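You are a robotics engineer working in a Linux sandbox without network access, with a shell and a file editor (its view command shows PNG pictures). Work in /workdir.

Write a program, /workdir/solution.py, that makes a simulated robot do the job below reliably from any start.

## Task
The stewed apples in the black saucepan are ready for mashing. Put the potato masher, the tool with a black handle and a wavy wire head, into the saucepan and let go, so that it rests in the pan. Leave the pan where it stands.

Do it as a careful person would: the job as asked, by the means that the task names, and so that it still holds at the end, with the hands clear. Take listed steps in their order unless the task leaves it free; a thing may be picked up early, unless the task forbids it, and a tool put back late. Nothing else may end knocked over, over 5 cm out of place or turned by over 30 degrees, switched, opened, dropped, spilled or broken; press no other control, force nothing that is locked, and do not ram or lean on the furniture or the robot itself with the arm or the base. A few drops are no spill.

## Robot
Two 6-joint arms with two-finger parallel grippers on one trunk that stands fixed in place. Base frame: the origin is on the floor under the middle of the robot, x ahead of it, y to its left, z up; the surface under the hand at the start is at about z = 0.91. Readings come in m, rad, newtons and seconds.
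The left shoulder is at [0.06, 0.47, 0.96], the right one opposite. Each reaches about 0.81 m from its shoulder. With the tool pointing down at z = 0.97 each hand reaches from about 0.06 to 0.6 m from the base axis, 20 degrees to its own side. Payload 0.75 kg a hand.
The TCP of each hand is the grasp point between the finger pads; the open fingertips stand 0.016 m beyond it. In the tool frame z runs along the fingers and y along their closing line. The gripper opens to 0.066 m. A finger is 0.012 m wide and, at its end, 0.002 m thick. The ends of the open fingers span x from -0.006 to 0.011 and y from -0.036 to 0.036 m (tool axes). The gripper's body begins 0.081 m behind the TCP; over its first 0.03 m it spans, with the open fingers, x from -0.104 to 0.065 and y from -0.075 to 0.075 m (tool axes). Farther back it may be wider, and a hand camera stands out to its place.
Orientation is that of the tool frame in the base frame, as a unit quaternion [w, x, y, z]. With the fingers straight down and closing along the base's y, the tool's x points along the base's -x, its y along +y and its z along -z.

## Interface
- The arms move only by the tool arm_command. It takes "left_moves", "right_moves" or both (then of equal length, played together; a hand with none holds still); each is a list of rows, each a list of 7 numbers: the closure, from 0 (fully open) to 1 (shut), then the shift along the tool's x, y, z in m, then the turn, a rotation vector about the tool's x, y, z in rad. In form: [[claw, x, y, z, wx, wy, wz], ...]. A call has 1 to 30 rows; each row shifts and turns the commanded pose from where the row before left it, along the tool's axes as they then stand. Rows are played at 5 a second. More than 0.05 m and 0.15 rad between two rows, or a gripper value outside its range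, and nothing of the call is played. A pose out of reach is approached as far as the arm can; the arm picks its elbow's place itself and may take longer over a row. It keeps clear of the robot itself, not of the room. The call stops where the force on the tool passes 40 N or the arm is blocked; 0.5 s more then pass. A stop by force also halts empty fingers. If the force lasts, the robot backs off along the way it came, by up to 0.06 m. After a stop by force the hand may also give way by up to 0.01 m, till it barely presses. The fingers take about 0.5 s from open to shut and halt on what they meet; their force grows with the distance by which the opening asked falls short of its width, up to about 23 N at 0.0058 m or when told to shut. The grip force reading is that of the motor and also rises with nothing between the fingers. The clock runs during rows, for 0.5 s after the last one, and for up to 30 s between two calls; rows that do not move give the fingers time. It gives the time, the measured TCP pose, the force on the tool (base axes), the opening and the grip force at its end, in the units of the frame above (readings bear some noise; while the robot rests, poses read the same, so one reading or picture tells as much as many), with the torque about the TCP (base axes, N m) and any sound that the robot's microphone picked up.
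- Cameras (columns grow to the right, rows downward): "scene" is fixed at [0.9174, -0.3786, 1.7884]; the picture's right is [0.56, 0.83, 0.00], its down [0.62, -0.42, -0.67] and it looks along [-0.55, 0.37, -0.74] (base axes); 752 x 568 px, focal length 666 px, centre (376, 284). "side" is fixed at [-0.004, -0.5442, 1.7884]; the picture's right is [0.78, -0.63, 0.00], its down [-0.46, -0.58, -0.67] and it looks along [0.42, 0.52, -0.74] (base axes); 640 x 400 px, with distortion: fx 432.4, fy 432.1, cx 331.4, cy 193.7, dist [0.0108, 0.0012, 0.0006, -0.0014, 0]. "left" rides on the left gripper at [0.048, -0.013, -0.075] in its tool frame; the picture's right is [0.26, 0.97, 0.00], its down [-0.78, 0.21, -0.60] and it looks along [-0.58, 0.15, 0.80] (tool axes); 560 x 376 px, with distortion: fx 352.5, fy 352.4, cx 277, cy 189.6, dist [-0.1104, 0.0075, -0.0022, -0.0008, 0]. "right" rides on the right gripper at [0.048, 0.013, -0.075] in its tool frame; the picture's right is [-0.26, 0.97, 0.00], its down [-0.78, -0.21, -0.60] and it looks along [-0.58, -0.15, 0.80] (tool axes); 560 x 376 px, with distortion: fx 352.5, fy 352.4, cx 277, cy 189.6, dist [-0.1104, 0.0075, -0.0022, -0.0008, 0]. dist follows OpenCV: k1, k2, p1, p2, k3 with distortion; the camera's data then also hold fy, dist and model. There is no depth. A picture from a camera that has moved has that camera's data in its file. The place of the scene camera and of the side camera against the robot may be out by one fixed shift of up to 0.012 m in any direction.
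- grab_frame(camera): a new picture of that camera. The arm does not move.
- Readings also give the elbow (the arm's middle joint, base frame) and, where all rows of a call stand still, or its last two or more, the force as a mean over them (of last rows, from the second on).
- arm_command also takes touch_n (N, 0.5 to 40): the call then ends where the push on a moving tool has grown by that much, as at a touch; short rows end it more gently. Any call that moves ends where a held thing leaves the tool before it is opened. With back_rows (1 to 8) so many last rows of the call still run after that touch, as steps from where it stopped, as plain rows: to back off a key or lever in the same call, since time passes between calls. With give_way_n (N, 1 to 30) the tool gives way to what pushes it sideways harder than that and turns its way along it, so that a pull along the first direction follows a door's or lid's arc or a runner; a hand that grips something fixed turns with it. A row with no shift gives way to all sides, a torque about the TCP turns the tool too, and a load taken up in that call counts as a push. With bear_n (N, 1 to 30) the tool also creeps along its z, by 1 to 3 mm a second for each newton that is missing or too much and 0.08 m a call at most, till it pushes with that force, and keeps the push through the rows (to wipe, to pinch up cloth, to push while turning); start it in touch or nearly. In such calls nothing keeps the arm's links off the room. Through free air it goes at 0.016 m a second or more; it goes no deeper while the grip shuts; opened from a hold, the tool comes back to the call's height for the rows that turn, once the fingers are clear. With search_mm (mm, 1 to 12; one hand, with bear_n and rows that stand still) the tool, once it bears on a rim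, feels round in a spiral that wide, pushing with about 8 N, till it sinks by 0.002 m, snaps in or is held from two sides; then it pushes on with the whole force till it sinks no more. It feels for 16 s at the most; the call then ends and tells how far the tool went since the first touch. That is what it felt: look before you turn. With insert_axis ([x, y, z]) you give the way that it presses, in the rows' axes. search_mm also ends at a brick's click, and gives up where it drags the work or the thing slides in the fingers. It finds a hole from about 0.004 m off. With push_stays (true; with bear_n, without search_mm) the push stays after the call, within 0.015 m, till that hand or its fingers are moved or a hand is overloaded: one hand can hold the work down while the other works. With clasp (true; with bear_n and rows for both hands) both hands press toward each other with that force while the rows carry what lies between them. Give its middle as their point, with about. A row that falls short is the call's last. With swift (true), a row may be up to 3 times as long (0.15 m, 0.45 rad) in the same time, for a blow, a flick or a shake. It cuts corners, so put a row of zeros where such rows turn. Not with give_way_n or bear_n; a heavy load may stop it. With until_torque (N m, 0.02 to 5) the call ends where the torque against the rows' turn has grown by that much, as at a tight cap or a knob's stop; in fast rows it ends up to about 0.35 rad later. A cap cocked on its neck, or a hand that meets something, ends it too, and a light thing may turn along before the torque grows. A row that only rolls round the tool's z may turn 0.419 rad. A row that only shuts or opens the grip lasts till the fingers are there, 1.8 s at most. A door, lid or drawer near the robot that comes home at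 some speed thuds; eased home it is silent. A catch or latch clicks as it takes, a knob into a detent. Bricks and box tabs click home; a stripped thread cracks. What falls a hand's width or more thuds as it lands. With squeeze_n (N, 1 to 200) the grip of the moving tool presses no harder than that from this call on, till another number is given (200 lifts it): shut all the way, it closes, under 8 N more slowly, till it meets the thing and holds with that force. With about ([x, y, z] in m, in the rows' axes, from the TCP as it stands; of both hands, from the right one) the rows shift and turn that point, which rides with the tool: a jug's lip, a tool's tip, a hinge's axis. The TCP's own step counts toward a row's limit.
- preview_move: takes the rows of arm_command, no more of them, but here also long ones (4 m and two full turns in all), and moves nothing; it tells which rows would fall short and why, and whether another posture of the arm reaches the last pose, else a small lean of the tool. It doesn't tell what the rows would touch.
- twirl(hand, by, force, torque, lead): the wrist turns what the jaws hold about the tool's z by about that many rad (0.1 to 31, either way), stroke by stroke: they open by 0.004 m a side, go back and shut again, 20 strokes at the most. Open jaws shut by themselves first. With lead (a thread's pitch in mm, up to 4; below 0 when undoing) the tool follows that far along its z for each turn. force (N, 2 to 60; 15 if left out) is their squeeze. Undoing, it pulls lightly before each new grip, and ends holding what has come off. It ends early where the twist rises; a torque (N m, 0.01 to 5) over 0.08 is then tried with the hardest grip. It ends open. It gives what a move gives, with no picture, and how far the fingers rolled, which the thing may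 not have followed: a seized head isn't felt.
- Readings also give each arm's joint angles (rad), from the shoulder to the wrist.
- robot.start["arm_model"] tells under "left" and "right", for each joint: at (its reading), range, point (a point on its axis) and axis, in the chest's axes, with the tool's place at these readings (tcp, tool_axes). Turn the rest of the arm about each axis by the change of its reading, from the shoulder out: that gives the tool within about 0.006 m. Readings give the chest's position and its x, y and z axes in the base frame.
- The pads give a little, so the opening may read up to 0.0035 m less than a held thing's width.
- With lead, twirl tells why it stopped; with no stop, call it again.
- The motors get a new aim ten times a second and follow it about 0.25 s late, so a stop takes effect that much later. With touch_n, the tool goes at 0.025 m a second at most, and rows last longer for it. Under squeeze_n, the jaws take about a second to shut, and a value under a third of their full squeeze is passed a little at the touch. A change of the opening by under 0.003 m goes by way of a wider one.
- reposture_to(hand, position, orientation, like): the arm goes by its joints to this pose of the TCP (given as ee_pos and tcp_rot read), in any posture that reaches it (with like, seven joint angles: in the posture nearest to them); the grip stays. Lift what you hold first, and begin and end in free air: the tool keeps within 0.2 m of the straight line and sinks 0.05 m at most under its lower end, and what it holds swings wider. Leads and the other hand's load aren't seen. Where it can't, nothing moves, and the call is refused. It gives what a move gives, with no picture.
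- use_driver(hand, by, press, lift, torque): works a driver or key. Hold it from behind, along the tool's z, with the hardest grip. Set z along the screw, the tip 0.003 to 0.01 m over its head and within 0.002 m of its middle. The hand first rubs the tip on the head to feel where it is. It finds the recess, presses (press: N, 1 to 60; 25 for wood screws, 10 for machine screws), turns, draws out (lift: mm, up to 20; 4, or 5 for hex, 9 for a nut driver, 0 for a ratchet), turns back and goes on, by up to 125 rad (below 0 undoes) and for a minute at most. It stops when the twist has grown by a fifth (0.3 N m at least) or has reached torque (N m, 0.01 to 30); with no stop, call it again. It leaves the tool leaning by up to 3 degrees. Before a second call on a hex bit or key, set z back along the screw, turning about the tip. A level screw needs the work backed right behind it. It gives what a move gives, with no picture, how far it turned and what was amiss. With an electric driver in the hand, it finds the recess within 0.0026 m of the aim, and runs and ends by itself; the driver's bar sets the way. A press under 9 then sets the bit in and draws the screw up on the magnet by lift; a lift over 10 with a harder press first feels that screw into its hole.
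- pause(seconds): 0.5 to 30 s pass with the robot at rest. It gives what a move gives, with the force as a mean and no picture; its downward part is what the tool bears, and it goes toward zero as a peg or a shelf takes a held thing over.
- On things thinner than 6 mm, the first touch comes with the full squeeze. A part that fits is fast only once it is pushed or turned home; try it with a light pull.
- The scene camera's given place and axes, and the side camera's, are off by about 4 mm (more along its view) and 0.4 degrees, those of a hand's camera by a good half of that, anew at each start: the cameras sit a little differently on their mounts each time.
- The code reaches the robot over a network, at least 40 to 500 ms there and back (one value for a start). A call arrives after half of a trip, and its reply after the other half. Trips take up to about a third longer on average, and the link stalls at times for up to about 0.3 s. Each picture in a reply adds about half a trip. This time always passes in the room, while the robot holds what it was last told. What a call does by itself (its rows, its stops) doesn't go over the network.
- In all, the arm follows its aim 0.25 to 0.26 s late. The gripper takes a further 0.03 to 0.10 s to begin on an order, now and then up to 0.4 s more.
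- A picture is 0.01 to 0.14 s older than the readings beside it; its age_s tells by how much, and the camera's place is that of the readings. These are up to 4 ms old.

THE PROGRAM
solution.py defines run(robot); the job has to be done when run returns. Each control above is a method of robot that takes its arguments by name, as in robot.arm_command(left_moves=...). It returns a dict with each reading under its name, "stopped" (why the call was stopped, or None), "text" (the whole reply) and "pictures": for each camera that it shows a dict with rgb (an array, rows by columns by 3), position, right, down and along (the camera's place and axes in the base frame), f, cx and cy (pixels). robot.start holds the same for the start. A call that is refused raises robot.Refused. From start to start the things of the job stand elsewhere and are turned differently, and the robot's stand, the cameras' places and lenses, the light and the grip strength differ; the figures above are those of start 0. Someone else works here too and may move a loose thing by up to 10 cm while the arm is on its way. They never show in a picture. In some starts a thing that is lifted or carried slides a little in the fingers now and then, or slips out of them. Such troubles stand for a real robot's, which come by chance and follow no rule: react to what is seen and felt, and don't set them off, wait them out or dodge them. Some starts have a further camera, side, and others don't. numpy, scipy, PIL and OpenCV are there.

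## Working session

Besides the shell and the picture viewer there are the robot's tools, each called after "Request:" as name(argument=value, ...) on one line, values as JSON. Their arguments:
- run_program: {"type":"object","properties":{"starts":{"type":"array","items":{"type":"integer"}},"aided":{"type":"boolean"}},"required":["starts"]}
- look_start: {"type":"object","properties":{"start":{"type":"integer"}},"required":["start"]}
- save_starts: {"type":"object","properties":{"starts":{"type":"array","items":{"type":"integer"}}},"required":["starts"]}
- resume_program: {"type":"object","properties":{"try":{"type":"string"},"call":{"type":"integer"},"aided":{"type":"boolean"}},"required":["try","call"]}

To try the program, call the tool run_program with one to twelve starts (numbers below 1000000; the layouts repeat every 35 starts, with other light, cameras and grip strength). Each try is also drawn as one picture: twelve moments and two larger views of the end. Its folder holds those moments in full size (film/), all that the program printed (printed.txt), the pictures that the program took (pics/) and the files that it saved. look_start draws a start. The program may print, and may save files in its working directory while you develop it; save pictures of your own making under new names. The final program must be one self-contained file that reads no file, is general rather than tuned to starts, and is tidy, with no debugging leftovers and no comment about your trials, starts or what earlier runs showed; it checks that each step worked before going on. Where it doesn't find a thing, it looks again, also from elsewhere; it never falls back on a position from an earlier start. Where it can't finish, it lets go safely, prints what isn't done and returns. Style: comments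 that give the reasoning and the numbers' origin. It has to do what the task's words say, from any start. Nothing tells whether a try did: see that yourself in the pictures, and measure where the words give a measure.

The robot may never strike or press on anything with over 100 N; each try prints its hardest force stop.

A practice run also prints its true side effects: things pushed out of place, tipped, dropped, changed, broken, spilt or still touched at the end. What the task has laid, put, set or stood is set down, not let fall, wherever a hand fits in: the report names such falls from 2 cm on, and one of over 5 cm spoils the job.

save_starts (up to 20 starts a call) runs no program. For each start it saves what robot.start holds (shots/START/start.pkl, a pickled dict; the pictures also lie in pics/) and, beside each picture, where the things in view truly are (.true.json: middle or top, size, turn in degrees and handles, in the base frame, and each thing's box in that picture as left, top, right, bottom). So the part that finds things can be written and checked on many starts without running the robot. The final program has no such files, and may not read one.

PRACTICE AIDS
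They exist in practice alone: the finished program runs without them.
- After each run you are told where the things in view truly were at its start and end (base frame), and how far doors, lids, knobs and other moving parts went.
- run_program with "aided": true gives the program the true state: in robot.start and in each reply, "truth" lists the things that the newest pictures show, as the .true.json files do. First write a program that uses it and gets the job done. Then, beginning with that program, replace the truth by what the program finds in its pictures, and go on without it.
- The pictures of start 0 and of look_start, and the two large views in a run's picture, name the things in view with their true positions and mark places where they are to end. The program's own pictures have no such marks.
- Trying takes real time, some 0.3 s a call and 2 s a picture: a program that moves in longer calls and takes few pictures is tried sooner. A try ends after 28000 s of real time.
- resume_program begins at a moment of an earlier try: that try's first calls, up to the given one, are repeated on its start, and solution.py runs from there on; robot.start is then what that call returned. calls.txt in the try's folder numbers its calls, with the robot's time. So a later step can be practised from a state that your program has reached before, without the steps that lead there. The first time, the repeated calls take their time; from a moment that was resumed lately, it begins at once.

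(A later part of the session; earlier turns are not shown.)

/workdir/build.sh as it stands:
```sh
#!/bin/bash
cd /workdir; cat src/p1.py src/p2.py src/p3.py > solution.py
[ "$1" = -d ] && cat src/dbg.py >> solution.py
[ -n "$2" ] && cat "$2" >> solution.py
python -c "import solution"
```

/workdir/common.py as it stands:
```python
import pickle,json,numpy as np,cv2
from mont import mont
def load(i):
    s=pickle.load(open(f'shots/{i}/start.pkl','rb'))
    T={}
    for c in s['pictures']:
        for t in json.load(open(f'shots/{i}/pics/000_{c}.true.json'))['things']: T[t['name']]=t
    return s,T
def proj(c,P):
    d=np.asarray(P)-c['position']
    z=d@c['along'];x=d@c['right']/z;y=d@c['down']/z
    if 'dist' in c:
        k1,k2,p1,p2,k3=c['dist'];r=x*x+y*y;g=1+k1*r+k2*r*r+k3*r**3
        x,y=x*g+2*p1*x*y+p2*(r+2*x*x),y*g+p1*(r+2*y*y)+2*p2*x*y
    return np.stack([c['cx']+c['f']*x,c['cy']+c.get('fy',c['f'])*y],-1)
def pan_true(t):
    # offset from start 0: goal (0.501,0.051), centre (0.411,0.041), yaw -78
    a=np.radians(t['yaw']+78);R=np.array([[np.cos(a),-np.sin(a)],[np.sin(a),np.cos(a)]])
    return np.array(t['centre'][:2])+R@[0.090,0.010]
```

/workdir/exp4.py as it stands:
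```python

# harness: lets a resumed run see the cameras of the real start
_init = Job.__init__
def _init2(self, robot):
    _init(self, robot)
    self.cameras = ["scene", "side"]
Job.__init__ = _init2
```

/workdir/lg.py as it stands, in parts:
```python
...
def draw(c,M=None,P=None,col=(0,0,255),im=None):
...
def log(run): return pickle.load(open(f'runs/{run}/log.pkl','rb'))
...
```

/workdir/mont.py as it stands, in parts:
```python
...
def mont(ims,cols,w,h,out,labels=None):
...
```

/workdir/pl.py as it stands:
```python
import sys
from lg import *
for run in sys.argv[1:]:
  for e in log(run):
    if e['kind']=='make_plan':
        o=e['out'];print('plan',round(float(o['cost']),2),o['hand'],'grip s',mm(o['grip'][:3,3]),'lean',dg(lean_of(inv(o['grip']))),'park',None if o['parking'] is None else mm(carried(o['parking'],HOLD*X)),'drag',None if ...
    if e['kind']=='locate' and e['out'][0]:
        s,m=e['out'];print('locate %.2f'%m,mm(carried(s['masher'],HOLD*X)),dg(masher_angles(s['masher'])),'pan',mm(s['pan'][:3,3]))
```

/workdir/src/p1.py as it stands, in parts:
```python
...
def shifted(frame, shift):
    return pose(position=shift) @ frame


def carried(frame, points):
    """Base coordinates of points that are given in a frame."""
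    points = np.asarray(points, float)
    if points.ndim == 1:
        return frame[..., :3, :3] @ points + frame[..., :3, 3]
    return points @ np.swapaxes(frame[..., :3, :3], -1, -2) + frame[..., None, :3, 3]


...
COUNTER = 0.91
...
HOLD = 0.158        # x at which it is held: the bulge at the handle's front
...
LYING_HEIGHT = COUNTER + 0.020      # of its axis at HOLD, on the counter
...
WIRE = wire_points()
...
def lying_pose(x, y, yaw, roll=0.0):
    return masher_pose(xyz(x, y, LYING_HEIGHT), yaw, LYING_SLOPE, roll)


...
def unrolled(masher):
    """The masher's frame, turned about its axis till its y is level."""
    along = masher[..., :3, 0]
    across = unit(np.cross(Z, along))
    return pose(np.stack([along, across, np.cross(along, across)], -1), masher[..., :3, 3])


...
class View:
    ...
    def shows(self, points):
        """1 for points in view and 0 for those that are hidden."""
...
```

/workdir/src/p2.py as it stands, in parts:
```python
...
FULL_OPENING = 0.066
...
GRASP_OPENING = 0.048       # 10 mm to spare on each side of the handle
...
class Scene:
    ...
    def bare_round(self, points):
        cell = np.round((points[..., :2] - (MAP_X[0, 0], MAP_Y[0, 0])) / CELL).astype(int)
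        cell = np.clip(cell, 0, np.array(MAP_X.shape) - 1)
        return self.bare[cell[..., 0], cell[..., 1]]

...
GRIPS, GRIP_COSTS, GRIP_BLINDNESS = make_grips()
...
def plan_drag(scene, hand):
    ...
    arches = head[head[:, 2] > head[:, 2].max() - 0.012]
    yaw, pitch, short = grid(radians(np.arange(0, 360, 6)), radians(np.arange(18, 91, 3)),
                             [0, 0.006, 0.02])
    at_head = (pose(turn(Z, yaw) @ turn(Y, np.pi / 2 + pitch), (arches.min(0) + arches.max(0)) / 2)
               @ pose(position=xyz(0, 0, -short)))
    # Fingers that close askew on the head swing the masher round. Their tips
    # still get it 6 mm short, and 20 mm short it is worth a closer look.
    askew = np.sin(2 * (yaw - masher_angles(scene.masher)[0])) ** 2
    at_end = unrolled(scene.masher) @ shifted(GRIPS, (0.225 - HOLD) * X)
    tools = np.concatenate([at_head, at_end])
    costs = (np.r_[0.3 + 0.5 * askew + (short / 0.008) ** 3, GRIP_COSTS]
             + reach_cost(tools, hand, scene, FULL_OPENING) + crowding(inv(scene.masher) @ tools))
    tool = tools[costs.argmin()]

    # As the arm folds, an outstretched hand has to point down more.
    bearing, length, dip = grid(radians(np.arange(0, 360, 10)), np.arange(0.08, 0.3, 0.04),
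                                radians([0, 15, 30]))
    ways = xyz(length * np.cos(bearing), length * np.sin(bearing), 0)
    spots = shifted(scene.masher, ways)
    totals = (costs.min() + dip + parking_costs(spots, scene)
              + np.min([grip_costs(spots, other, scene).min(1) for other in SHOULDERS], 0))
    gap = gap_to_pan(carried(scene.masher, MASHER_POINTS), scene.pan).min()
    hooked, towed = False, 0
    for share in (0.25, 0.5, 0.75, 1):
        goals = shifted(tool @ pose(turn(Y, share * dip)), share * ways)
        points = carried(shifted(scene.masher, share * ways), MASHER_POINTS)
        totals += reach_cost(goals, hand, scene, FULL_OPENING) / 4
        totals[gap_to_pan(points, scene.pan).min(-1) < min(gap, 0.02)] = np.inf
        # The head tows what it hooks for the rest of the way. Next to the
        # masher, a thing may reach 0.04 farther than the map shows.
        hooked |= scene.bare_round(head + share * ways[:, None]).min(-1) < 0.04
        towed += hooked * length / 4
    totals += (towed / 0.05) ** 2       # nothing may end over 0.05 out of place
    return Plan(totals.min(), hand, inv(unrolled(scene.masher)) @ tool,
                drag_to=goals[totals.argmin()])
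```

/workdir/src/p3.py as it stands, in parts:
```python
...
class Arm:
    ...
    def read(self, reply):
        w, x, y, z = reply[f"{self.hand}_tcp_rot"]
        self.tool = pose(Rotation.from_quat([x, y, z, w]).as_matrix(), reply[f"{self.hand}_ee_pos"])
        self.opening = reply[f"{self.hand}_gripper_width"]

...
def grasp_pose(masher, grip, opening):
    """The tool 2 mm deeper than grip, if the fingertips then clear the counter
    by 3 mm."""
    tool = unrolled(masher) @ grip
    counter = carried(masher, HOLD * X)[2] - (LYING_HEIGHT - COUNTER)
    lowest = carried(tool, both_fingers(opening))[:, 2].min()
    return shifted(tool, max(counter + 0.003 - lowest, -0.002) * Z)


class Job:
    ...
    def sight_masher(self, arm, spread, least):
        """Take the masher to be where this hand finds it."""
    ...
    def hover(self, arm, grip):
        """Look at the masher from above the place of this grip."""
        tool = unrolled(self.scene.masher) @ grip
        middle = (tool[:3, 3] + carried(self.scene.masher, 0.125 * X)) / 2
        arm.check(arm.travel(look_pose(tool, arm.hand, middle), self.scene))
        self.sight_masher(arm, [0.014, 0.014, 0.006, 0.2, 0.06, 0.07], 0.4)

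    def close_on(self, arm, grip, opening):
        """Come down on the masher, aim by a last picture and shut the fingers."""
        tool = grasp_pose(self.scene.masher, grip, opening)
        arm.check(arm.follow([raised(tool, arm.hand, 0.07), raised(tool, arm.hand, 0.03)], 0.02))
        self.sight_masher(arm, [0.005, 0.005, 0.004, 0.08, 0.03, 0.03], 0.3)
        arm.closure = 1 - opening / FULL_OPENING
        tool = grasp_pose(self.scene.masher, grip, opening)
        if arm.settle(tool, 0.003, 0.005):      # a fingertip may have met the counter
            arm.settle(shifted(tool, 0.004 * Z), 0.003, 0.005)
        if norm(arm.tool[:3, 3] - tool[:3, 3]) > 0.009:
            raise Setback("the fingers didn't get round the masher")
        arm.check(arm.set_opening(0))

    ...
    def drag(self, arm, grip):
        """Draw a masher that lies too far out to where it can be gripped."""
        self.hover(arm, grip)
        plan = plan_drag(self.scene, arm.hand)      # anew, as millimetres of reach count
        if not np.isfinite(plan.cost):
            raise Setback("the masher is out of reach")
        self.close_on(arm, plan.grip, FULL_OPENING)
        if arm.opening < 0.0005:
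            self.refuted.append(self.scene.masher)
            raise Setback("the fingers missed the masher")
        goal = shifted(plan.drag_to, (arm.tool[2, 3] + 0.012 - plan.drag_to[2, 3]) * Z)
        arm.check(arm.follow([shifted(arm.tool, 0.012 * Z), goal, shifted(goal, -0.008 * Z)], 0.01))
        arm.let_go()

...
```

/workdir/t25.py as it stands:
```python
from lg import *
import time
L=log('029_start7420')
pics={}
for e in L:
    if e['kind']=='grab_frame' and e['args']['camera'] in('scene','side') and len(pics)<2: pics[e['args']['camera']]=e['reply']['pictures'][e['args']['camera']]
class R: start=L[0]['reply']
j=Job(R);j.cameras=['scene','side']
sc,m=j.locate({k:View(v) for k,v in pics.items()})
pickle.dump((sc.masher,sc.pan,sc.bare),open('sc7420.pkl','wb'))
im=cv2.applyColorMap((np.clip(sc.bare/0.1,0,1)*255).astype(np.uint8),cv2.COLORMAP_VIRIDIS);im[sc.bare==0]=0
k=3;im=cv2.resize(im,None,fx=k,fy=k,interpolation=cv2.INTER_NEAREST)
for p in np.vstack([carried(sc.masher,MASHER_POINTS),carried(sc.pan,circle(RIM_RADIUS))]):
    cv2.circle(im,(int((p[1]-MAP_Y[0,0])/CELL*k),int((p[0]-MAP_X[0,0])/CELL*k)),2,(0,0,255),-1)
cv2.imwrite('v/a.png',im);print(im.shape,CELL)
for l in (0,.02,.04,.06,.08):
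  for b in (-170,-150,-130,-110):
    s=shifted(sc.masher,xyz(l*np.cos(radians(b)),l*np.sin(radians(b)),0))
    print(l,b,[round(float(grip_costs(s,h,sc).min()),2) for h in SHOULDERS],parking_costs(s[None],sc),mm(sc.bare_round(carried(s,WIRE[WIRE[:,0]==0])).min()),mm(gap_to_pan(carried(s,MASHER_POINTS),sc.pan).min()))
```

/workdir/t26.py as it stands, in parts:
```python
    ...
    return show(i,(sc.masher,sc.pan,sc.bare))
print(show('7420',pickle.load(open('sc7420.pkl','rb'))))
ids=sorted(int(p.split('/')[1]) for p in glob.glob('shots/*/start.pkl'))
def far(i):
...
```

```bash
cd /workdir && cp sol_027.py solution.py && python pl.py 030_start7420 | head -44; python lg.py 030_start7420:drag,take,put_in,park -p -f -i | cut -c1-210 | head -44
```

```text
locate 0.50 [650  14 936] [-108   -7   65] pan [ 501   60 1024]
plan 12.74 right grip s [225   0   0] lean 30 park None drag [ 615 -128  927]
locate 0.50 [649  14 934] [-109   -8   65] pan [ 501   60 1023]
plan 12.59 right grip s [225   0   0] lean 30 park None drag [ 614 -127  925]
locate 0.52 [648   7 938] [-109  -10   65] pan [ 501   60 1024]
plan 8.02 right grip s [225   0   0] lean 30 park None drag [ 613 -134  926]
locate 0.50 [649  14 935] [-109   -8   65] pan [ 502   60 1023]
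plan 12.49 right grip s [225   0   0] lean 30 park None drag [ 614 -128  925]
locate 0.50 [649  14 934] [-109   -8   65] pan [ 501   60 1023]
plan 12.9 right grip s [225   0   0] lean 30 park None drag [ 614 -127  924]
locate 0.49 [656  14 935] [-104   -8   67] pan [ 502   61 1023]
locate 0.41 [657   9 938] [-104   -9   67] pan [ 501   60 1023]
locate 0.40 [657  12 936] [-104   -8   67] pan [ 501   60 1023]
locate 0.41 [652  -5 928] [-104   -8   66] pan [ 501   60 1023]
locate 0.40 [652  -6 930] [-103   -7   66] pan [ 501   60 1023]
plan 9.36 right grip s [225   0   0] lean 30 park None drag [ 622 -149  922]
locate 0.41 [652  -5 927] [-104   -8   66] pan [ 501   60 1023]
locate 0.41 [651  -5 927] [-104   -8   66] pan [ 501   60 1023]
plan 9.51 right grip s [225   0   0] lean 30 park None drag [ 622 -149  918]
locate 0.35 [256  28 929] [-92  -4  36] pan [ 501   60 1023]
locate 0.40 [652  -6 930] [-104   -7   66] pan [ 501   60 1023]
plan 9.32 right grip s [225   0   0] lean 30 park None drag [ 622 -149  921]
locate 0.41 [652  -5 928] [-104   -8   66] pan [ 501   60 1023]
locate 0.41 [652  -5 928] [-103   -8   66] pan [ 501   60 1024]
plan 9.41 right grip s [225   0   0] lean 30 park None drag [ 622 -149  919]
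locate 0.35 [255  30 927] [-92  -4  36] pan [ 501   60 1023]
locate 0.35 [255  29 927] [-92  -4  36] pan [ 501   60 1023]
plan 1.72 left grip s [158   0   0] lean 14 park [400 300 930] drag None
locate 0.31 [652  -4 927] [-104   -8   66] pan [ 501   57 1023]
locate 0.39 [652  -5 929] [-103   -7   66] pan [ 501   57 1023]
plan 9.42 right grip s [225   0   0] lean 30 park None drag [ 622 -149  921]
locate 0.40 [651  -5 928] [-104   -8   66] pan [ 501   57 1023]
locate 0.31 [653   7 928] [-100   -4   60] pan [ 501   57 1023]
locate 0.31 [651  -5 928] [-104   -8   66] pan [ 501   57 1023]
locate 0.29 [658  15 933] [-104   -8   67] pan [ 501   57 1023]
locate 0.29 [652  -5 930] [-103   -7   66] pan [ 502   57 1023]
locate 0.30 [652  -6 929] [-103   -7   66] pan [ 501   57 1023]
plan 9.4 right grip s [225   0   0] lean 30 park None drag [ 622 -149  921]
== 030_start7420
3 step/drag/hover/travel r [ 610 -126 1028] err [-2 -6  2] [0 0 0] lag [  3  15 -34   8   3  -5] F [-22. -15.  -8.] w 66 
    4 step/drag/hover/sight_masher/fit_masher match 0.49 [659   6 926] d [  9  -8 -10] [-111   -8   63]
5 step/drag/close_on r [635 -56 967] err [1 0 7] [ 0 -1  0] lag [  2  11  -7  11 -13   0] F [-26. -15.  -2.] w 66 
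    6 step/drag/close_on/sight_masher/fit_masher match 0.28 [653   8 927] d [-6  2  1] [-110   -8   62]
11 step/drag/hover/travel r [ 610 -125 1026] err [ 1 -3 -1] [0 0 0] lag [  3  15 -24   6  -3  -7] F [-22. -16.  -7.] w 66 
    12 step/drag/hover/sight_masher/fit_masher match 0.47 [659   7 926] d [10 -8 -9] [-111   -8   62]
13 step/drag/close_on r [635 -55 966] err [-3  2  2] [ 0 -1  1] lag [  1  15 -50  12  13   7] F [-25. -17.  -3.] w 66 
    14 step/drag/close_on/sight_masher/fit_masher match 0.30 [654  10 927] d [-5  3  2] [-110   -8   63]
19 step/drag/hover/travel r [ 608 -130 1027] err [ 2 -2 14] [ 0 -2 -1] lag [  2  15 -31  12  10  -9] F [3. 2. 6.] w 66 
    20 step/drag/hover/sight_masher/fit_masher match 0.53 [658   6 926] d [ 10  -1 -12] [-111   -8   62]
21 step/drag/close_on r [635 -56 967] err [ 0 -1  3] [ 0 -1  0] lag [  1  15 -31  19   9  -2] F [-27. -18.  -5.] w 66 
    22 step/drag/close_on/sight_masher/fit_masher match 0.28 [653   9 927] d [-5  3  1] [-110   -8   63]
27 step/drag/hover/travel r [ 610 -125 1026] err [ 1 -4  2] [-1  0 -1] lag [  3  15 -38   9   6  -7] F [-23. -15.  -8.] w 66 
    28 step/drag/hover/sight_masher/fit_masher match 0.47 [659   7 926] d [10 -7 -9] [-111   -8   62]
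29 step/drag/close_on r [635 -55 967] err [0 1 7] [ 0 -1  0] lag [  2  15 -34  22   9  -4] F [-27. -18.  -5.] w 66 
    30 step/drag/close_on/sight_masher/fit_masher match 0.30 [654  12 926] d [-5  5  1] [-110   -8   63]
35 step/drag/hover/travel r [ 611 -124 1025] err [ 0 -2  6] [-1 -1 -1] lag [ -1  13 -12  17  -9 -13] F [-20. -14.  -6.] w 66 
    36 step/drag/hover/sight_masher/fit_masher match 0.45 [652  -2 932] d [  3 -17  -2] [-112   -7   63]
37 step/drag/close_on r [627 -64 973] err [-5  7  0] [ 0 -1  1] lag [ -1  15 -34  20  11  -4] F [-14. -10.   1.] w 66 
    38 step/drag/close_on/sight_masher/fit_masher match 0.32 [652   5 928] d [ 0  7 -4] [-110   -8   61]
39 step/drag/close_on/settle r [629 -57 939] err [ 2 -2  5] [ 0 -1  0] lag [  1  15 -34   6  11   5] F [-27. -16.  -4.] w 66 
40 step/drag/close_on/settle r [629 -57 939] err [ 2 -2  4] [ 0  0 -1] lag [  2  15 -41  13  19   5] F [7. 5. 4.] w 66 
41 step/drag/close_on/settle r [629 -57 939] err [ 1 -1  5] [0 0 0] lag [  2  15 -36  19  13  -2] F [-26. -17.  -4.] w 66 
43 step/drag r [ 599 -139  950] err [26 82 13] [ 2 -1  2] lag [ 1 15 -7 19 11 -2] F [-26. -17.  -3.] w 0 stopped in row 5 (right hand): the held thing left the tool; the comma
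86 step/drag/hover/travel r [ 626 -148 1023] err [ 2 -6 -6] [-1  0  0] lag [  0  15 -24   2   2  -8] F [-24. -14.  -7.] w 66 
    87 step/drag/hover/sight_masher/fit_masher match 0.42 [665   5 928] d [14 11 -2] [-106   -8   65]
107 step/drag/hover/travel r [ 626 -147 1019] err [  6 -11  -7] [-1  1 -1] lag [  0  -5   9   4 -16 -11] F [-24. -14.  -7.] w 66 
    108 step/drag/hover/sight_masher/fit_masher match 0.42 [665   5 928] d [14 10  1] [-106   -8   65]
128 step/drag/hover/travel r [ 626 -148 1022] err [ 6 -6 -5] [ 0  0 -1] lag [ 1 -1  4  1 -4 -9] F [-3. -2.  3.] w 66 
    129 step/drag/hover/sight_masher/fit_masher match 0.40 [663   1 930] d [11  6  0] [-107   -7   65]
130 step/drag/close_on r [644 -63 971] err [ 0 -1 -4] [-1  1  0] lag [  2 -40  30  10 -38 -15] F [4. 1. 4.] w 66 
    131 step/drag/close_on/sight_masher/fit_masher match 0.29 [660   4 927] d [-4  3 -2] [-105   -9   65]
152 step/drag/hover/travel r [ 626 -147 1020] err [ 4 -8 -5] [-1  1 -1] lag [ -1   4  -2   5  -9 -11] F [-25. -15.  -7.] w 66 
    153 step/drag/hover/sight_masher/fit_masher match 0.43 [665   4 928] d [13 10  0] [-106   -8   65]
174 step/take/hover/travel l [ 254   65 1027] err [-8  0  4] [-1  0  0] lag [ 20  15 -23  -2   4  20] F [-9. 18. -3.] w 65 
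    175 step/take/hover/sight_masher/fit_masher match 0.05 [225  43 933] d [-30  15   6] [-91  -5  34]
196 step/drag/hover/travel r [ 626 -148 1021] err [  7 -10  -5] [ 0  1 -1] lag [  2 -11  20   0 -18  -5] F [-24. -14.  -5.] w 66 
    197 step/drag/hover/sight_masher/fit_masher match 0.45 [665   4 928] d [13  9 -1] [-107   -8   65]
253 step/drag/hover/travel r [ 626 -148 1022] err [ 4 -3 -2] [-1  0 -1] lag [ -2  -8  15   7 -18 -12] F [-24. -14.  -5.] w 66 
    254 step/drag/hover/sight_masher/fit_masher match 0.42 [663  -1 930] d [11  5  1] [-107   -8   65]
255 step/drag/close_on r [644 -64 971] err [ 0 -2  1] [-1  1  0] lag [  1 -61  30  15 -61 -22] F [1. 0. 2.] w 66 
    256 step/drag/close_on/sight_masher/fit_masher match 0.27 [659   4 928] d [-4  5 -2] [-105   -8   68]
```

View /workdir/runs/030_start7420/film.png

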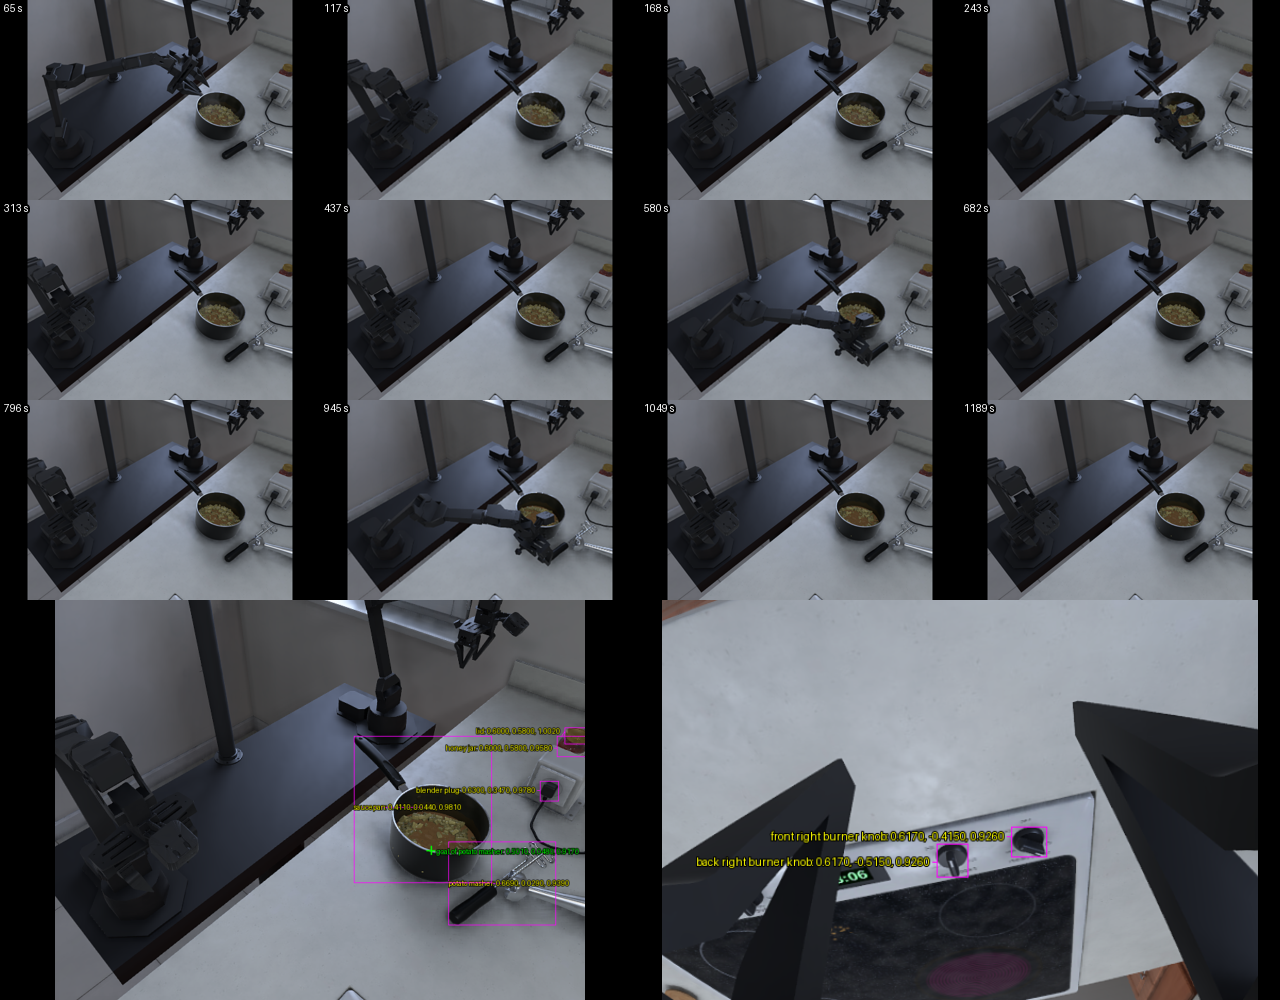

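```bash
cd /workdir && sed -n '1,175p' src/p1.py
```

```text
"""Put the potato masher into the saucepan and let go.

The masher is longer than the pan is wide and its handle is the heavy end. It
stays in only with its head down in the apples against one wall and its handle
leaning on the opposite rim, so that is how it is set down. It is held at the
front of its handle, where the fingers end up inside the rim. Where no arm can
both take it so and set it in gently, it is first moved to a bare piece of the
counter from which one can.

Masher and pan are found by fitting their shapes to the pictures: roughly with
the fixed cameras, then exactly with the camera of the hand that acts, whose
errors it shares with the fingers. Units are m and rad; a pose is a 4 x 4
matrix in the base frame, and most functions take whole arrays of them.
"""
from contextlib import suppress
from dataclasses import dataclass

import cv2
import numpy as np
from numpy import radians
from numpy.linalg import inv, norm
from scipy.ndimage import maximum_filter1d
from scipy.spatial.transform import Rotation


# ------------------------------------------------------------------ geometry

X, Y, Z = np.eye(3)


def turn(axis, angle=1.0):
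    """Rotation matrices for the rotation vectors angle * axis."""
    vector = np.asarray(angle, float)[..., None] * axis
    matrix = Rotation.from_rotvec(vector.reshape(-1, 3)).as_matrix()
    return matrix.reshape(vector.shape[:-1] + (3, 3))


def pose(rotation=np.eye(3), position=np.zeros(3)):
    position = np.asarray(position, float)
    shape = np.broadcast_shapes(rotation.shape[:-2], position.shape[:-1])
    result = np.zeros(shape + (4, 4))
    result[..., :3, :3] = rotation
    result[..., :3, 3] = position
    result[..., 3, 3] = 1
    return result


def shifted(frame, shift):
    return pose(position=shift) @ frame


def carried(frame, points):
    """Base coordinates of points that are given in a frame."""
    points = np.asarray(points, float)
    if points.ndim == 1:
        return frame[..., :3, :3] @ points + frame[..., :3, 3]
    return points @ np.swapaxes(frame[..., :3, :3], -1, -2) + frame[..., None, :3, 3]


def xyz(x, y, z):
    return np.stack(np.broadcast_arrays(x, y, z), -1).astype(float)


def unit(vector):
    return vector / (norm(vector, axis=-1, keepdims=True) + 1e-12)


def grid(*values):
    """All combinations of the values, one flat array for each argument."""
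    return [a.ravel() for a in np.meshgrid(*values, indexing="ij")]


def circle(radius, height=0.0, count=90):
    angle = np.linspace(0, 2 * np.pi, count, endpoint=False)
    return xyz(radius * np.cos(angle), radius * np.sin(angle), height)


# -------------------------------------------------------------------- shapes
# Sizes of the masher, the pan and the fingers are measured from pictures.

COUNTER = 0.91

# Masher frame: origin in the middle of the wavy head, x along the handle to
# its end, y across the wire frame.
HANDLE_X = np.linspace(0.143, 0.239, 13)
HANDLE_R = np.interp(HANDLE_X, [0.143, 0.16, 0.19, 0.226, 0.239],
                     [0.0137, 0.0145, 0.0136, 0.0158, 0.0151])
# Each end is a rounded ring: its x, its radius and that of the rounding.
HANDLE_ENDS = (0.140, 0.0085, 0.005), (0.241, 0.003, 0.012)
HOLD = 0.158        # x at which it is held: the bulge at the handle's front
BALANCE = 0.183     # x of the centre of mass: the handle outweighs the wire
WIRE_R = 0.002
BEND = 0.0086       # radius of the head's four arches
LYING_HEIGHT = COUNTER + 0.020      # of its axis at HOLD, on the counter
LYING_SLOPE = radians(-4)           # the head props the front up


def wire_points():
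    """Points 5 mm apart along the wire. Its halves differ by half a turn."""
    arc = np.linspace(0, np.pi, 7)
    bend_y, bend_z = BEND * np.cos(arc), BEND * np.sin(arc)
    half = np.vstack([
        [(0.135, 0.004, 0), (0.127, 0.0056, 0), (0.1046, 0.0334, 0),
         (0.058, 0.0435, 0), (0, 0.0435, 0), (0, 4 * BEND, 0)],
        xyz(0, 3 * BEND + bend_y, -0.018 - bend_z),
        xyz(0, BEND + bend_y, 0.021 + bend_z),
        [(0, 0, 0)]])
    length = np.r_[0, np.cumsum(norm(np.diff(half, axis=0), axis=1))]
    steps = np.arange(0.002, length[-1], 0.005)
    half = np.stack([np.interp(steps, length, c) for c in half.T], -1)
    return np.vstack([half, half[::-1] * (1, -1, -1)])


WIRE = wire_points()
MASHER_POINTS = np.vstack([WIRE[::3], xyz(HANDLE_X, 0, 0)])
MASHER_RADII = np.r_[np.full(len(WIRE[::3]), WIRE_R), HANDLE_R]

# Pan frame: origin in the middle of the rim, x towards the pan's handle.
RIM_RADIUS = 0.101
RIM_WIDTH = 0.004
RIM_HEIGHT = COUNTER + 0.112
PAN_DEPTH = 0.091       # down to where the apples bear the head
APPLE_DEPTH = 0.059     # down to their top
PAN_HANDLE = xyz(np.linspace(0.13, 0.28, 31), 0,
                 np.interp(np.arange(31), [0, 16, 30], [-0.002, 0.018, 0.02]))
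PAN_HANDLE_R = 0.014
RESTING_SLOPE = radians(24)     # of the masher, from the far wall up to the rim


def masher_pose(point, yaw, slope, roll, at=HOLD):
    """The masher with its axis through point at x = at; yaw and slope are the
    handle's direction."""
    rotation = turn(Z, yaw) @ turn(-Y, slope) @ turn(X, roll)
    return pose(rotation, point - at * rotation[..., 0])


def lying_pose(x, y, yaw, roll=0.0):
    return masher_pose(xyz(x, y, LYING_HEIGHT), yaw, LYING_SLOPE, roll)


def masher_angles(masher):
    yaw, pitch, roll = Rotation.from_matrix(masher[:3, :3]).as_euler("ZYX")
    return yaw, -pitch, roll


def unrolled(masher):
    """The masher's frame, turned about its axis till its y is level."""
    along = masher[..., :3, 0]
    across = unit(np.cross(Z, along))
    return pose(np.stack([along, across, np.cross(along, across)], -1), masher[..., :3, 3])


def hold_frame(masher):
    return unrolled(masher) @ pose(position=HOLD * X)


def apart(masher, other):
    """How far the head or the handle's end lies from that of the other pose."""
    ends = xyz([0, HANDLE_X[-1]], 0, 0)
    return norm(carried(masher, ends) - carried(other, ends), axis=-1).max(-1)


def finger_points(opening, side, thickness=1.0):
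    """Points on a finger's back (thickness 1) or pad (0) in the tool frame.
    It widens from its tip to 0.048 x 0.023 at 0.061 behind it."""
    along, across = grid(np.linspace(0, 1.15, 9), np.linspace(-1, 1, 3))
    x = (1 - along) * (0.0025 + 0.0075 * across) + along * 0.024 * across
    y = opening / 2 + thickness * (0.003 + 0.02 * along)
    return xyz(x, side * y, 0.016 - 0.061 * along)


# -------------------------------------------------------------------- seeing

def blurred(image, sigma):
    return cv2.GaussianBlur(image, (0, 0), sigma)
```

```bash
cd /workdir && cat > t27.py <<'E'
from lg import *
import glob,os
r=[]
for p in sorted(glob.glob('runs/0[12]*/log.pkl')+glob.glob('runs/030*/log.pkl')):
    run=p.split('/')[1]
    if int(run[:3])<17: continue
    try:L=log(run)
    except Exception as x: continue
    for e in L:
        if e['kind']=='fit' and 'close_on/sight_masher' in e['where']:
            r.append((round(float(e['out'][1]),2),run,e['where'].split('/')[1]))
r.sort();print(len(r));print(r[:28])
E
python t27.py; cat exp2.py
```

```text
191
[(0.15, '023_start125', 'take'), (0.17, '024_start172', 'take'), (0.18, '017_start25', 'take'), (0.18, '017_start25', 'take'), (0.18, '018_start45', 'take'), (0.18, '018_start46', 'take'), (0.18, '021_start81', 'take'), (0.18, '023_start128', 'take'), (0.18, '023_start3833', 'take'), (0.18, '023_start3833', 'take'), (0.19, '018_start47', 'take'), (0.19, '020_start55', 'take'), (0.19, '026_start3833', 'take'), (0.2, '017_start18', 'take'), (0.2, '024_start172', 'take'), (0.21, '024_start149', 'drag'), (0.22, '021_start80', 'take'), (0.22, '026_start128', 'take'), (0.23, '018_start51', 'take'), (0.23, '024_start149', 'drag'), (0.23, '024_start149', 'drag'), (0.24, '023_start108', 'take'), (0.25, '024_start149',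 'drag'), (0.25, '024_start149', 'drag'), (0.25, '024_start163', 'take'), (0.26, '024_start149', 'drag'), (0.27, '023_start137', 'take'), (0.27, '030_start7420', 'drag')]

_run2=run
def run(robot):
    rg=np.random.default_rng(int(robot.start["pictures"]["scene"]["rgb"].sum()))
    one=rg.random()<.5;what=rg.choice(["pan","masher"]);a=rg.uniform(0,7);sh=rg.uniform(.03,.1)*np.array([np.cos(a),np.sin(a),0]);share=rg.uniform(.5,1.05)
    print("one cam",one,what,sh.round(3),"drop at %.2f"%share)
    st=dict(loc=0,drop=0)
    _init=Job.__init__
    def _i(s,r):
        _init(s,r)
        if one: s.cameras=["scene"]
    Job.__init__=_i
    _loc=Job.locate
    def _l(s,views):
        S,m=_loc(s,views);st["loc"]+=1
        if st["loc"]==1:
            if what=="pan": S.pan=shifted(S.pan,sh);s.pans_seen={k:shifted(p,sh) for k,p in s.pans_seen.items()}
            else: S.masher=shifted(S.masher,sh)
        return S,m
    Job.locate=_l
    _fol=Arm.follow
    def _f(s,tools,step):
        if "put_in/travel" in _where()+"/travel" and len(tools)>8 and not st["drop"]:
            st["drop"]=1;_fol(s,tools[:int(share*len(tools))],step);s.set_opening(.04);s.set_opening(0);return "left"
        return _fol(s,tools,step)
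    Arm.follow=_f
    _run2(robot)
```

```bash
cd /workdir && python - <<'E'
def rep(f,a,b):
    s=open(f).read();assert s.count(a)==1,(f,a);open(f,'w').write(s.replace(a,b))
rep('src/p2.py','''    at_end = unrolled(scene.masher) @ shifted(GRIPS, (0.225 - HOLD) * X)
    tools = np.concatenate([at_head, at_end])
    costs = (np.r_[0.3 + 0.5 * askew + (short / 0.008) ** 3, GRIP_COSTS]
''','''    # The handle is thickest at 0.225; behind that, the fingers slide off sooner.
    at_end = [unrolled(scene.masher) @ shifted(GRIPS, (x - HOLD) * X) for x in (0.225, 0.24)]
    tools = np.concatenate([at_head, *at_end])
    costs = (np.r_[0.3 + 0.5 * askew + (short / 0.008) ** 3, GRIP_COSTS, GRIP_COSTS + 1]
''')
rep('src/p3.py','''    tool = unrolled(masher) @ grip
    counter = carried(masher, HOLD * X)[2] - (LYING_HEIGHT - COUNTER)
''','''    tool = unrolled(masher) @ grip
    # The counter's height as this hand finds it follows from the masher's.
    place = grip[0, 3] * X
    counter = COUNTER + carried(masher, place)[2] - carried(lying_pose(0, 0, 0), place)[2]
''')
rep('src/p3.py','[0.005, 0.005, 0.004, 0.08, 0.03, 0.03], 0.3)','[0.005, 0.005, 0.004, 0.08, 0.03, 0.03], 0.2)')
rep('src/p3.py','''        self.close_on(arm, plan.grip, FULL_OPENING)
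''','''        at_handle = plan.grip[0, 3] > HOLD
        self.close_on(arm, plan.grip, GRASP_OPENING if at_handle else FULL_OPENING)
''')
E
./build.sh -d exp4.py
```

```text
(no output)
```

Request:
resume_program(try="028_start7420", call=19)

```text
start 7420: the program ran to its end; ended at 1282 s after 290 calls; force stops 0; side effects: none; picture: runs/031_start7420/film.png
truly, at the start (base frame, m): potato masher middle [0.414, -0.253, 0.939], turned 98.0 degrees; saucepan middle [0.411, 0.041, 0.981], turned -78.0 degrees; lid middle [0.6, 0.58, 1.002], turned 90.0 degrees; honey jar middle [0.6, 0.58, 0.958], turned 90.0 degrees; back right burner knob middle [0.617, -0.515, 0.926], turned to 0.0 degrees (shut 0.0, open 245.0); blender plug middle [0.63, 0.347, 0.978], turned 0.0 degrees; front right burner knob middle [0.617, -0.415, 0.926], turned to 230.0 degrees (shut 0.0, open 245.0)
truly, at the end (base frame, m): potato masher middle [0.649, -0.026, 0.932], turned -24.0 degrees; saucepan middle [0.41, 0.043, 0.981], turned -81.0 degrees; lid middle [0.6, 0.58, 1.002], turned 90.0 degrees; honey jar middle [0.6, 0.58, 0.958], turned 90.0 degrees; blender plug middle [0.63, 0.347, 0.978], turned 0.0 degrees; back right burner knob middle [0.617, -0.515, 0.926], turned to 0.0 degrees (shut 0.0, open 245.0); front right burner knob middle [0.617, -0.415, 0.926], turned to 230.0 degrees (shut 0.0, open 245.0)
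truly, parts that move: back right burner knob turns from 0 (shut) to 245 (open) degrees: 0 at the start, 0 to 0 on the way, 0 at the end; front right burner knob turns from 0 (shut) to 245 (open) degrees: 230 at the start, 230 to 230 on the way, 230 at the end; blender rotor turns from 0 (shut) to 360 (open) degrees: 0 at the start, 0 to 0 on the way, 0 at the end; blender button slides from 0 (shut) to 3 (open) mm: -0 at the start, -0 to -0 on the way, -0 at the end; dial turns from 0 (shut) to 355 (open) degrees: 0 at the start, 0 to 0 on the way, 0 at the end; oven knob turns from 0 (shut) to 245 (open) degrees: 0 at the start, 0 to 0 on the way, 0 at the end
Trying again: the masher is not where it was seen
Trying again: the masher is not where it was seen
Trying again: the masher is not where it was seen
Trying again: the masher is not where it was seen
Trying again: the masher is in none of the pictures
Trying again: the masher is in none of the pictures
Trying again: the masher is in none of the pictures
Trying again: the masher is not where it was seen
Trying again: the masher is in none of the pictures
Trying again: the masher is in none of the pictures
Trying again: no hand can move the masher from where it lies
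Trying again: the masher is in none of the pictures
Trying again: the masher is in none of the pictures
Trying again: the masher is in none of the pictures
Trying again: the masher is in none of the pictures
Not done: the masher was not seen resting in the saucepan. The hands are empty.
```

```bash
cd /workdir && cp sol_027.py solution.py && python pl.py 031_start7420 | head -16; python lg.py 031_start7420:drag,take,put_in,park -p -f -i | cut -c1-170 | head -20; python - <<'E'
from PIL import Image
import glob
p=sorted(glob.glob('/workdir/runs/031_start7420/pics/*scene.png'))[2]
z=Image.open('/workdir/v/z.png');o=Image.new('RGB',(z.width,z.height));o.paste(z,(0,0))
o.paste(Image.open(p).crop((420,300,752,520)).resize((392,263)),(z.width-392,z.height-263));o.save('/workdir/v/z.png')
E
```

```text
locate 0.50 [650  14 936] [-108   -7   65] pan [ 501   60 1024]
plan 9.6 right grip s [240   0   0] lean 30 park None drag [ 610 -142  925]
locate 0.55 [636 -47 934] [-108   -6   46] pan [ 501   60 1023]
plan 1.16 right grip s [225   0   0] lean 30 park None drag [ 615 -230  927]
locate 0.44 [636 -46 935] [-108   -6   46] pan [ 501   60 1023]
locate 0.43 [636 -46 934] [-108   -7   46] pan [ 501   60 1023]
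plan 1.17 right grip s [225   0   0] lean 30 park None drag [ 615 -229  927]
locate 0.33 [636 -46 934] [-108   -7   46] pan [ 501   60 1023]
locate 0.35 [256  28 928] [-92  -4  36] pan [ 501   60 1023]
plan 2.03 left grip s [158   0   0] lean 14 park [400 300 930] drag None
locate 0.31 [636 -46 934] [-108   -7   46] pan [ 500   56 1023]
locate 0.32 [636 -46 934] [-108   -6   46] pan [ 500   55 1023]
plan 1.2 right grip s [225   0   0] lean 30 park None drag [ 616 -230  926]
locate 0.22 [636 -46 934] [-108   -7   46] pan [ 500   56 1023]
locate 0.26 [ 614 -486  927] [90 -3 19] pan [ 500   55 1023]
locate 0.24 [256  38 928] [-91  -3  36] pan [ 500   56 1023]
== 031_start7420
3 step/drag/hover/travel r [ 606 -140 1026] err [-3 -5  3] [ 0  0 -1] lag [  0  15 -30  11   2 -11] F [-20. -14.  -7.] w 66 
    4 step/drag/hover/sight_masher/fit_masher match 0.46 [660   7 925] d [ 10  -7 -11] [-111   -8   62]
5 step/drag/close_on r [631 -68 955] err [ 2 -1  6] [ 0 -1  0] lag [  2  15 -14  12  -4  -5] F [-17.  -9.   1.] w 66 
    6 step/drag/close_on/sight_masher/fit_masher match 0.28 [653   9 926] d [-7  2  1] [-110   -8   66]
7 step/drag/close_on/settle r [625 -67 925] err [ 3 -5  3] [-1 -1 -1] lag [  4  15 -10  20   5  -8] F [4. 1. 9.] w 48 
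8 step/drag/close_on/settle r [625 -67 925] err [ 2 -2  2] [0 0 0] lag [  8  15 -10  19   2  -8] F [-22. -13.  -1.] w 48 
9 step/drag/close_on/settle r [625 -67 925] err [ 2 -1  2] [0 0 0] lag [12 15 -9 15  5 -6] F [14.  4.  8.] w 48 
11 step/drag r [ 603 -144  931] err [-2  7  8] [1 0 1] lag [-4 15  3 -5 -4  3] F [12.  9. 13.] w 28 
13 step/drag/let_go r [ 589 -166  962] err [ 0 -4 -2] [-1  0 -1] lag [ -1 -27  -7   7  12  -4] F [20. 10. -3.] w 40 
17 step/drag/hover/travel r [ 594 -187 1028] err [-3  1 -2] [-1  0  0] lag [  4  15 -29   8   0 -10] F [-20. -11.  -5.] w 66 
    18 step/drag/hover/sight_masher/fit_masher match 0.38 [643 -52 923] d [  8  -5 -11] [-110   -5   41]
38 step/drag/hover/travel r [ 595 -185 1027] err [  4 -14  -5] [ 0  1 -2] lag [  7  15 -25   1  -2  -3] F [-20. -11.  -6.] w 66 
    39 step/drag/hover/sight_masher/fit_masher match 0.39 [644 -49 922] d [  8  -3 -12] [-110   -6   41]
60 step/take/hover/travel l [ 255   64 1028] err [-3 -1  4] [0 0 0] lag [ 16   7  11  -8 -16  11] F [-11.  20.   0.] w 65 
    61 step/take/hover/sight_masher/fit_masher match 0.06 [227  44 930] d [-29  16   2] [-88  -3  33]
82 step/drag/hover/travel r [ 595 -186 1027] err [  2 -11  -5] [ 0  1 -2] lag [  4  15 -26  10  -3  -9] F [-20. -10.  -5.] w 66 
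    83 step/drag/hover/sight_masher/fit_masher match 0.40 [645 -49 922] d [  9  -3 -12] [-111   -6   43]
162 step/take/hover/travel r [ 612 -420 1023] err [-1 -1  5] [0 0 0] lag [ 1 15 -5  3 -4  1] F [-20.  -2.  -7.] w 66 
    163 step/take/hover/sight_masher/fit_masher match 0.18 [ 606 -493  924] d [-5 -6  1] [85  1 36]
```

View /workdir/v/z.png

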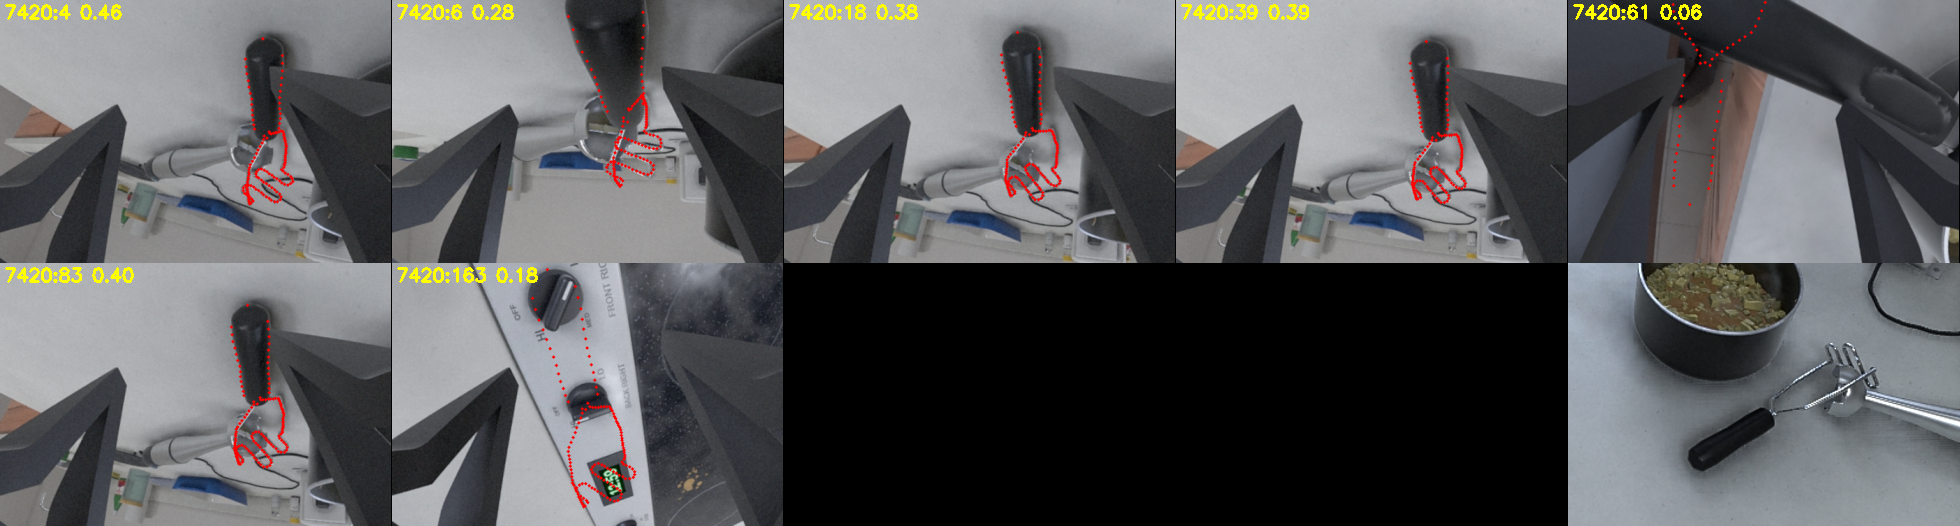

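```bash
cd /workdir && cat > t27.py <<'E'
from lg import *
import glob,os
r=[]
for p in sorted(glob.glob('runs/0[123]*/log.pkl')):
    run=p.split('/')[1]
    if int(run[:3])<17: continue
    try:L=log(run)
    except Exception as x: continue
    for e in L:
        if e['kind']=='grab_frame': c=e['reply']['pictures'][e['args']['camera']]
        if e['kind']=='fit' and 'hover/sight_masher' in e['where']:
            m=float(e['out'][1])
            r.append((round(m,2),run,draw(c,e['out'][0]) if m<.42 and '7420' not in run else None))
r.sort(key=lambda x:x[0]);print(len(r));print([x[0] for x in r[:60]])
q=[x for x in r if x[2] is not None and x[0]>.14][:24]
mont([x[2] for x in q],6,300,201,'v/z.png',[f'{x[0]} {x[1][:3]}/{x[1][9:]}' for x in q])
E
python t27.py
```

```text
219
[-0.01, 0.0, 0.0, 0.0, 0.01, 0.01, 0.02, 0.04, 0.05, 0.06, 0.07, 0.1, 0.13, 0.16, 0.16, 0.16, 0.18, 0.18, 0.38, 0.39, 0.4, 0.4, 0.42, 0.42, 0.42, 0.43, 0.44, 0.45, 0.45, 0.45, 0.46, 0.47, 0.47, 0.47, 0.48, 0.49, 0.51, 0.52, 0.53, 0.53, 0.54, 0.54, 0.54, 0.54, 0.55, 0.55, 0.56, 0.57, 0.57, 0.57, 0.57, 0.58, 0.58, 0.58, 0.58, 0.58, 0.59, 0.59, 0.6, 0.6]
```

View /workdir/v/z.png

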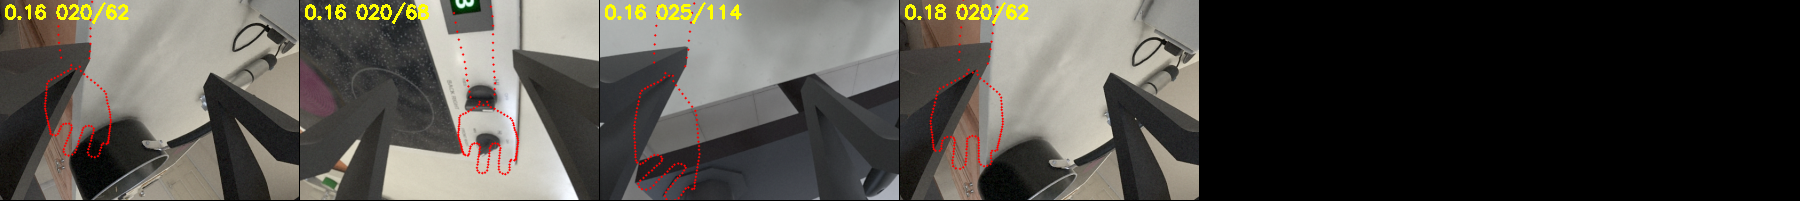

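```bash
cd /workdir && python - <<'E'
def rep(f,a,b):
    s=open(f).read();assert s.count(a)==1,(f,a);open(f,'w').write(s.replace(a,b))
rep('src/p3.py','''        self.sight_masher(arm, [0.014, 0.014, 0.006, 0.2, 0.06, 0.07], 0.4)
''','''        # From here other things match by under 0.2, and the masher by twice that.
        self.sight_masher(arm, [0.014, 0.014, 0.006, 0.2, 0.06, 0.07], 0.3)
''')
rep('src/p2.py','np.arange(0.08, 0.3, 0.04)','np.arange(0.04, 0.3, 0.04)')
rep('src/p2.py','''    hooked, towed = False, 0
''','''    # The head tows what it hooks for the rest of the way. The map is blind
    # within 0.05 of the masher, so a thing that comes that near may be hooked.
    hooked = scene.bare_round(carried(scene.masher, WIRE)).min() < 0.05
    towed = 0
''')
rep('src/p2.py','''        # The head tows what it hooks for the rest of the way. Next to the
        # masher, a thing may reach 0.04 farther than the map shows.
        hooked |= scene.bare_round(head + share * ways[:, None]).min(-1) < 0.04
''','''        hooked |= scene.bare_round(head + share * ways[:, None]).min(-1) < 0.02
''')
E
cat >> exp4.py <<'E'
_step = Job.step
_n = [0]
def _step2(self):
    _n[0] += 1
    if _n[0] > 6: raise RuntimeError("round limit of the harness")
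    return _step(self)
Job.step = _step2
E
python - <<'E'
import sys;sys.argv=['x']
exec(open('/workdir/t25.py').read().split("im=cv2")[0].replace("029_","031_").replace("and len(pics)<2","and e['n']<17").replace("sc7420.pkl","sc7420b.pkl").replace("from lg import *","from lg import *"))
E
sed -i "s/^ids=sorted/print(show('7420b',pickle.load(open('sc7420b.pkl','rb'))))\nids=sorted/" t26.py; OMP_NUM_THREADS=1 timeout 500 python t26.py
```

```text
7420 carry inf drag 3.48 right s=0.225 way [-0.035 -0.197  0.   ] then grip 0.01
7420 carry inf drag 7.93 right s=0.240 way [-0.014 -0.079  0.   ] then grip 2.05
7420b carry inf drag 1.16 right s=0.225 way [ 0.   -0.12 -0.  ] then grip 0.43
7420b carry inf drag 3.66 right s=0.225 way [ 0.   -0.04 -0.  ] then grip 1.85
[5, 16, 18, 20, 24, 32]
5 carry inf drag 0.79 right s=-0.000 way [-0.276 -0.049 -0.   ] then grip 0.00
5 carry inf drag 0.79 right s=-0.000 way [-0.276 -0.049 -0.   ] then grip 0.00
32 carry inf drag 12.50 right s=-0.006 way [-0.276 -0.049  0.   ] then grip 0.03
32 carry inf drag 36.40 right s=-0.006 way [-0.236 -0.042  0.   ] then grip 1.08
```

```bash
cd /workdir && ./build.sh -d exp4.py
```

```text
(no output)
```

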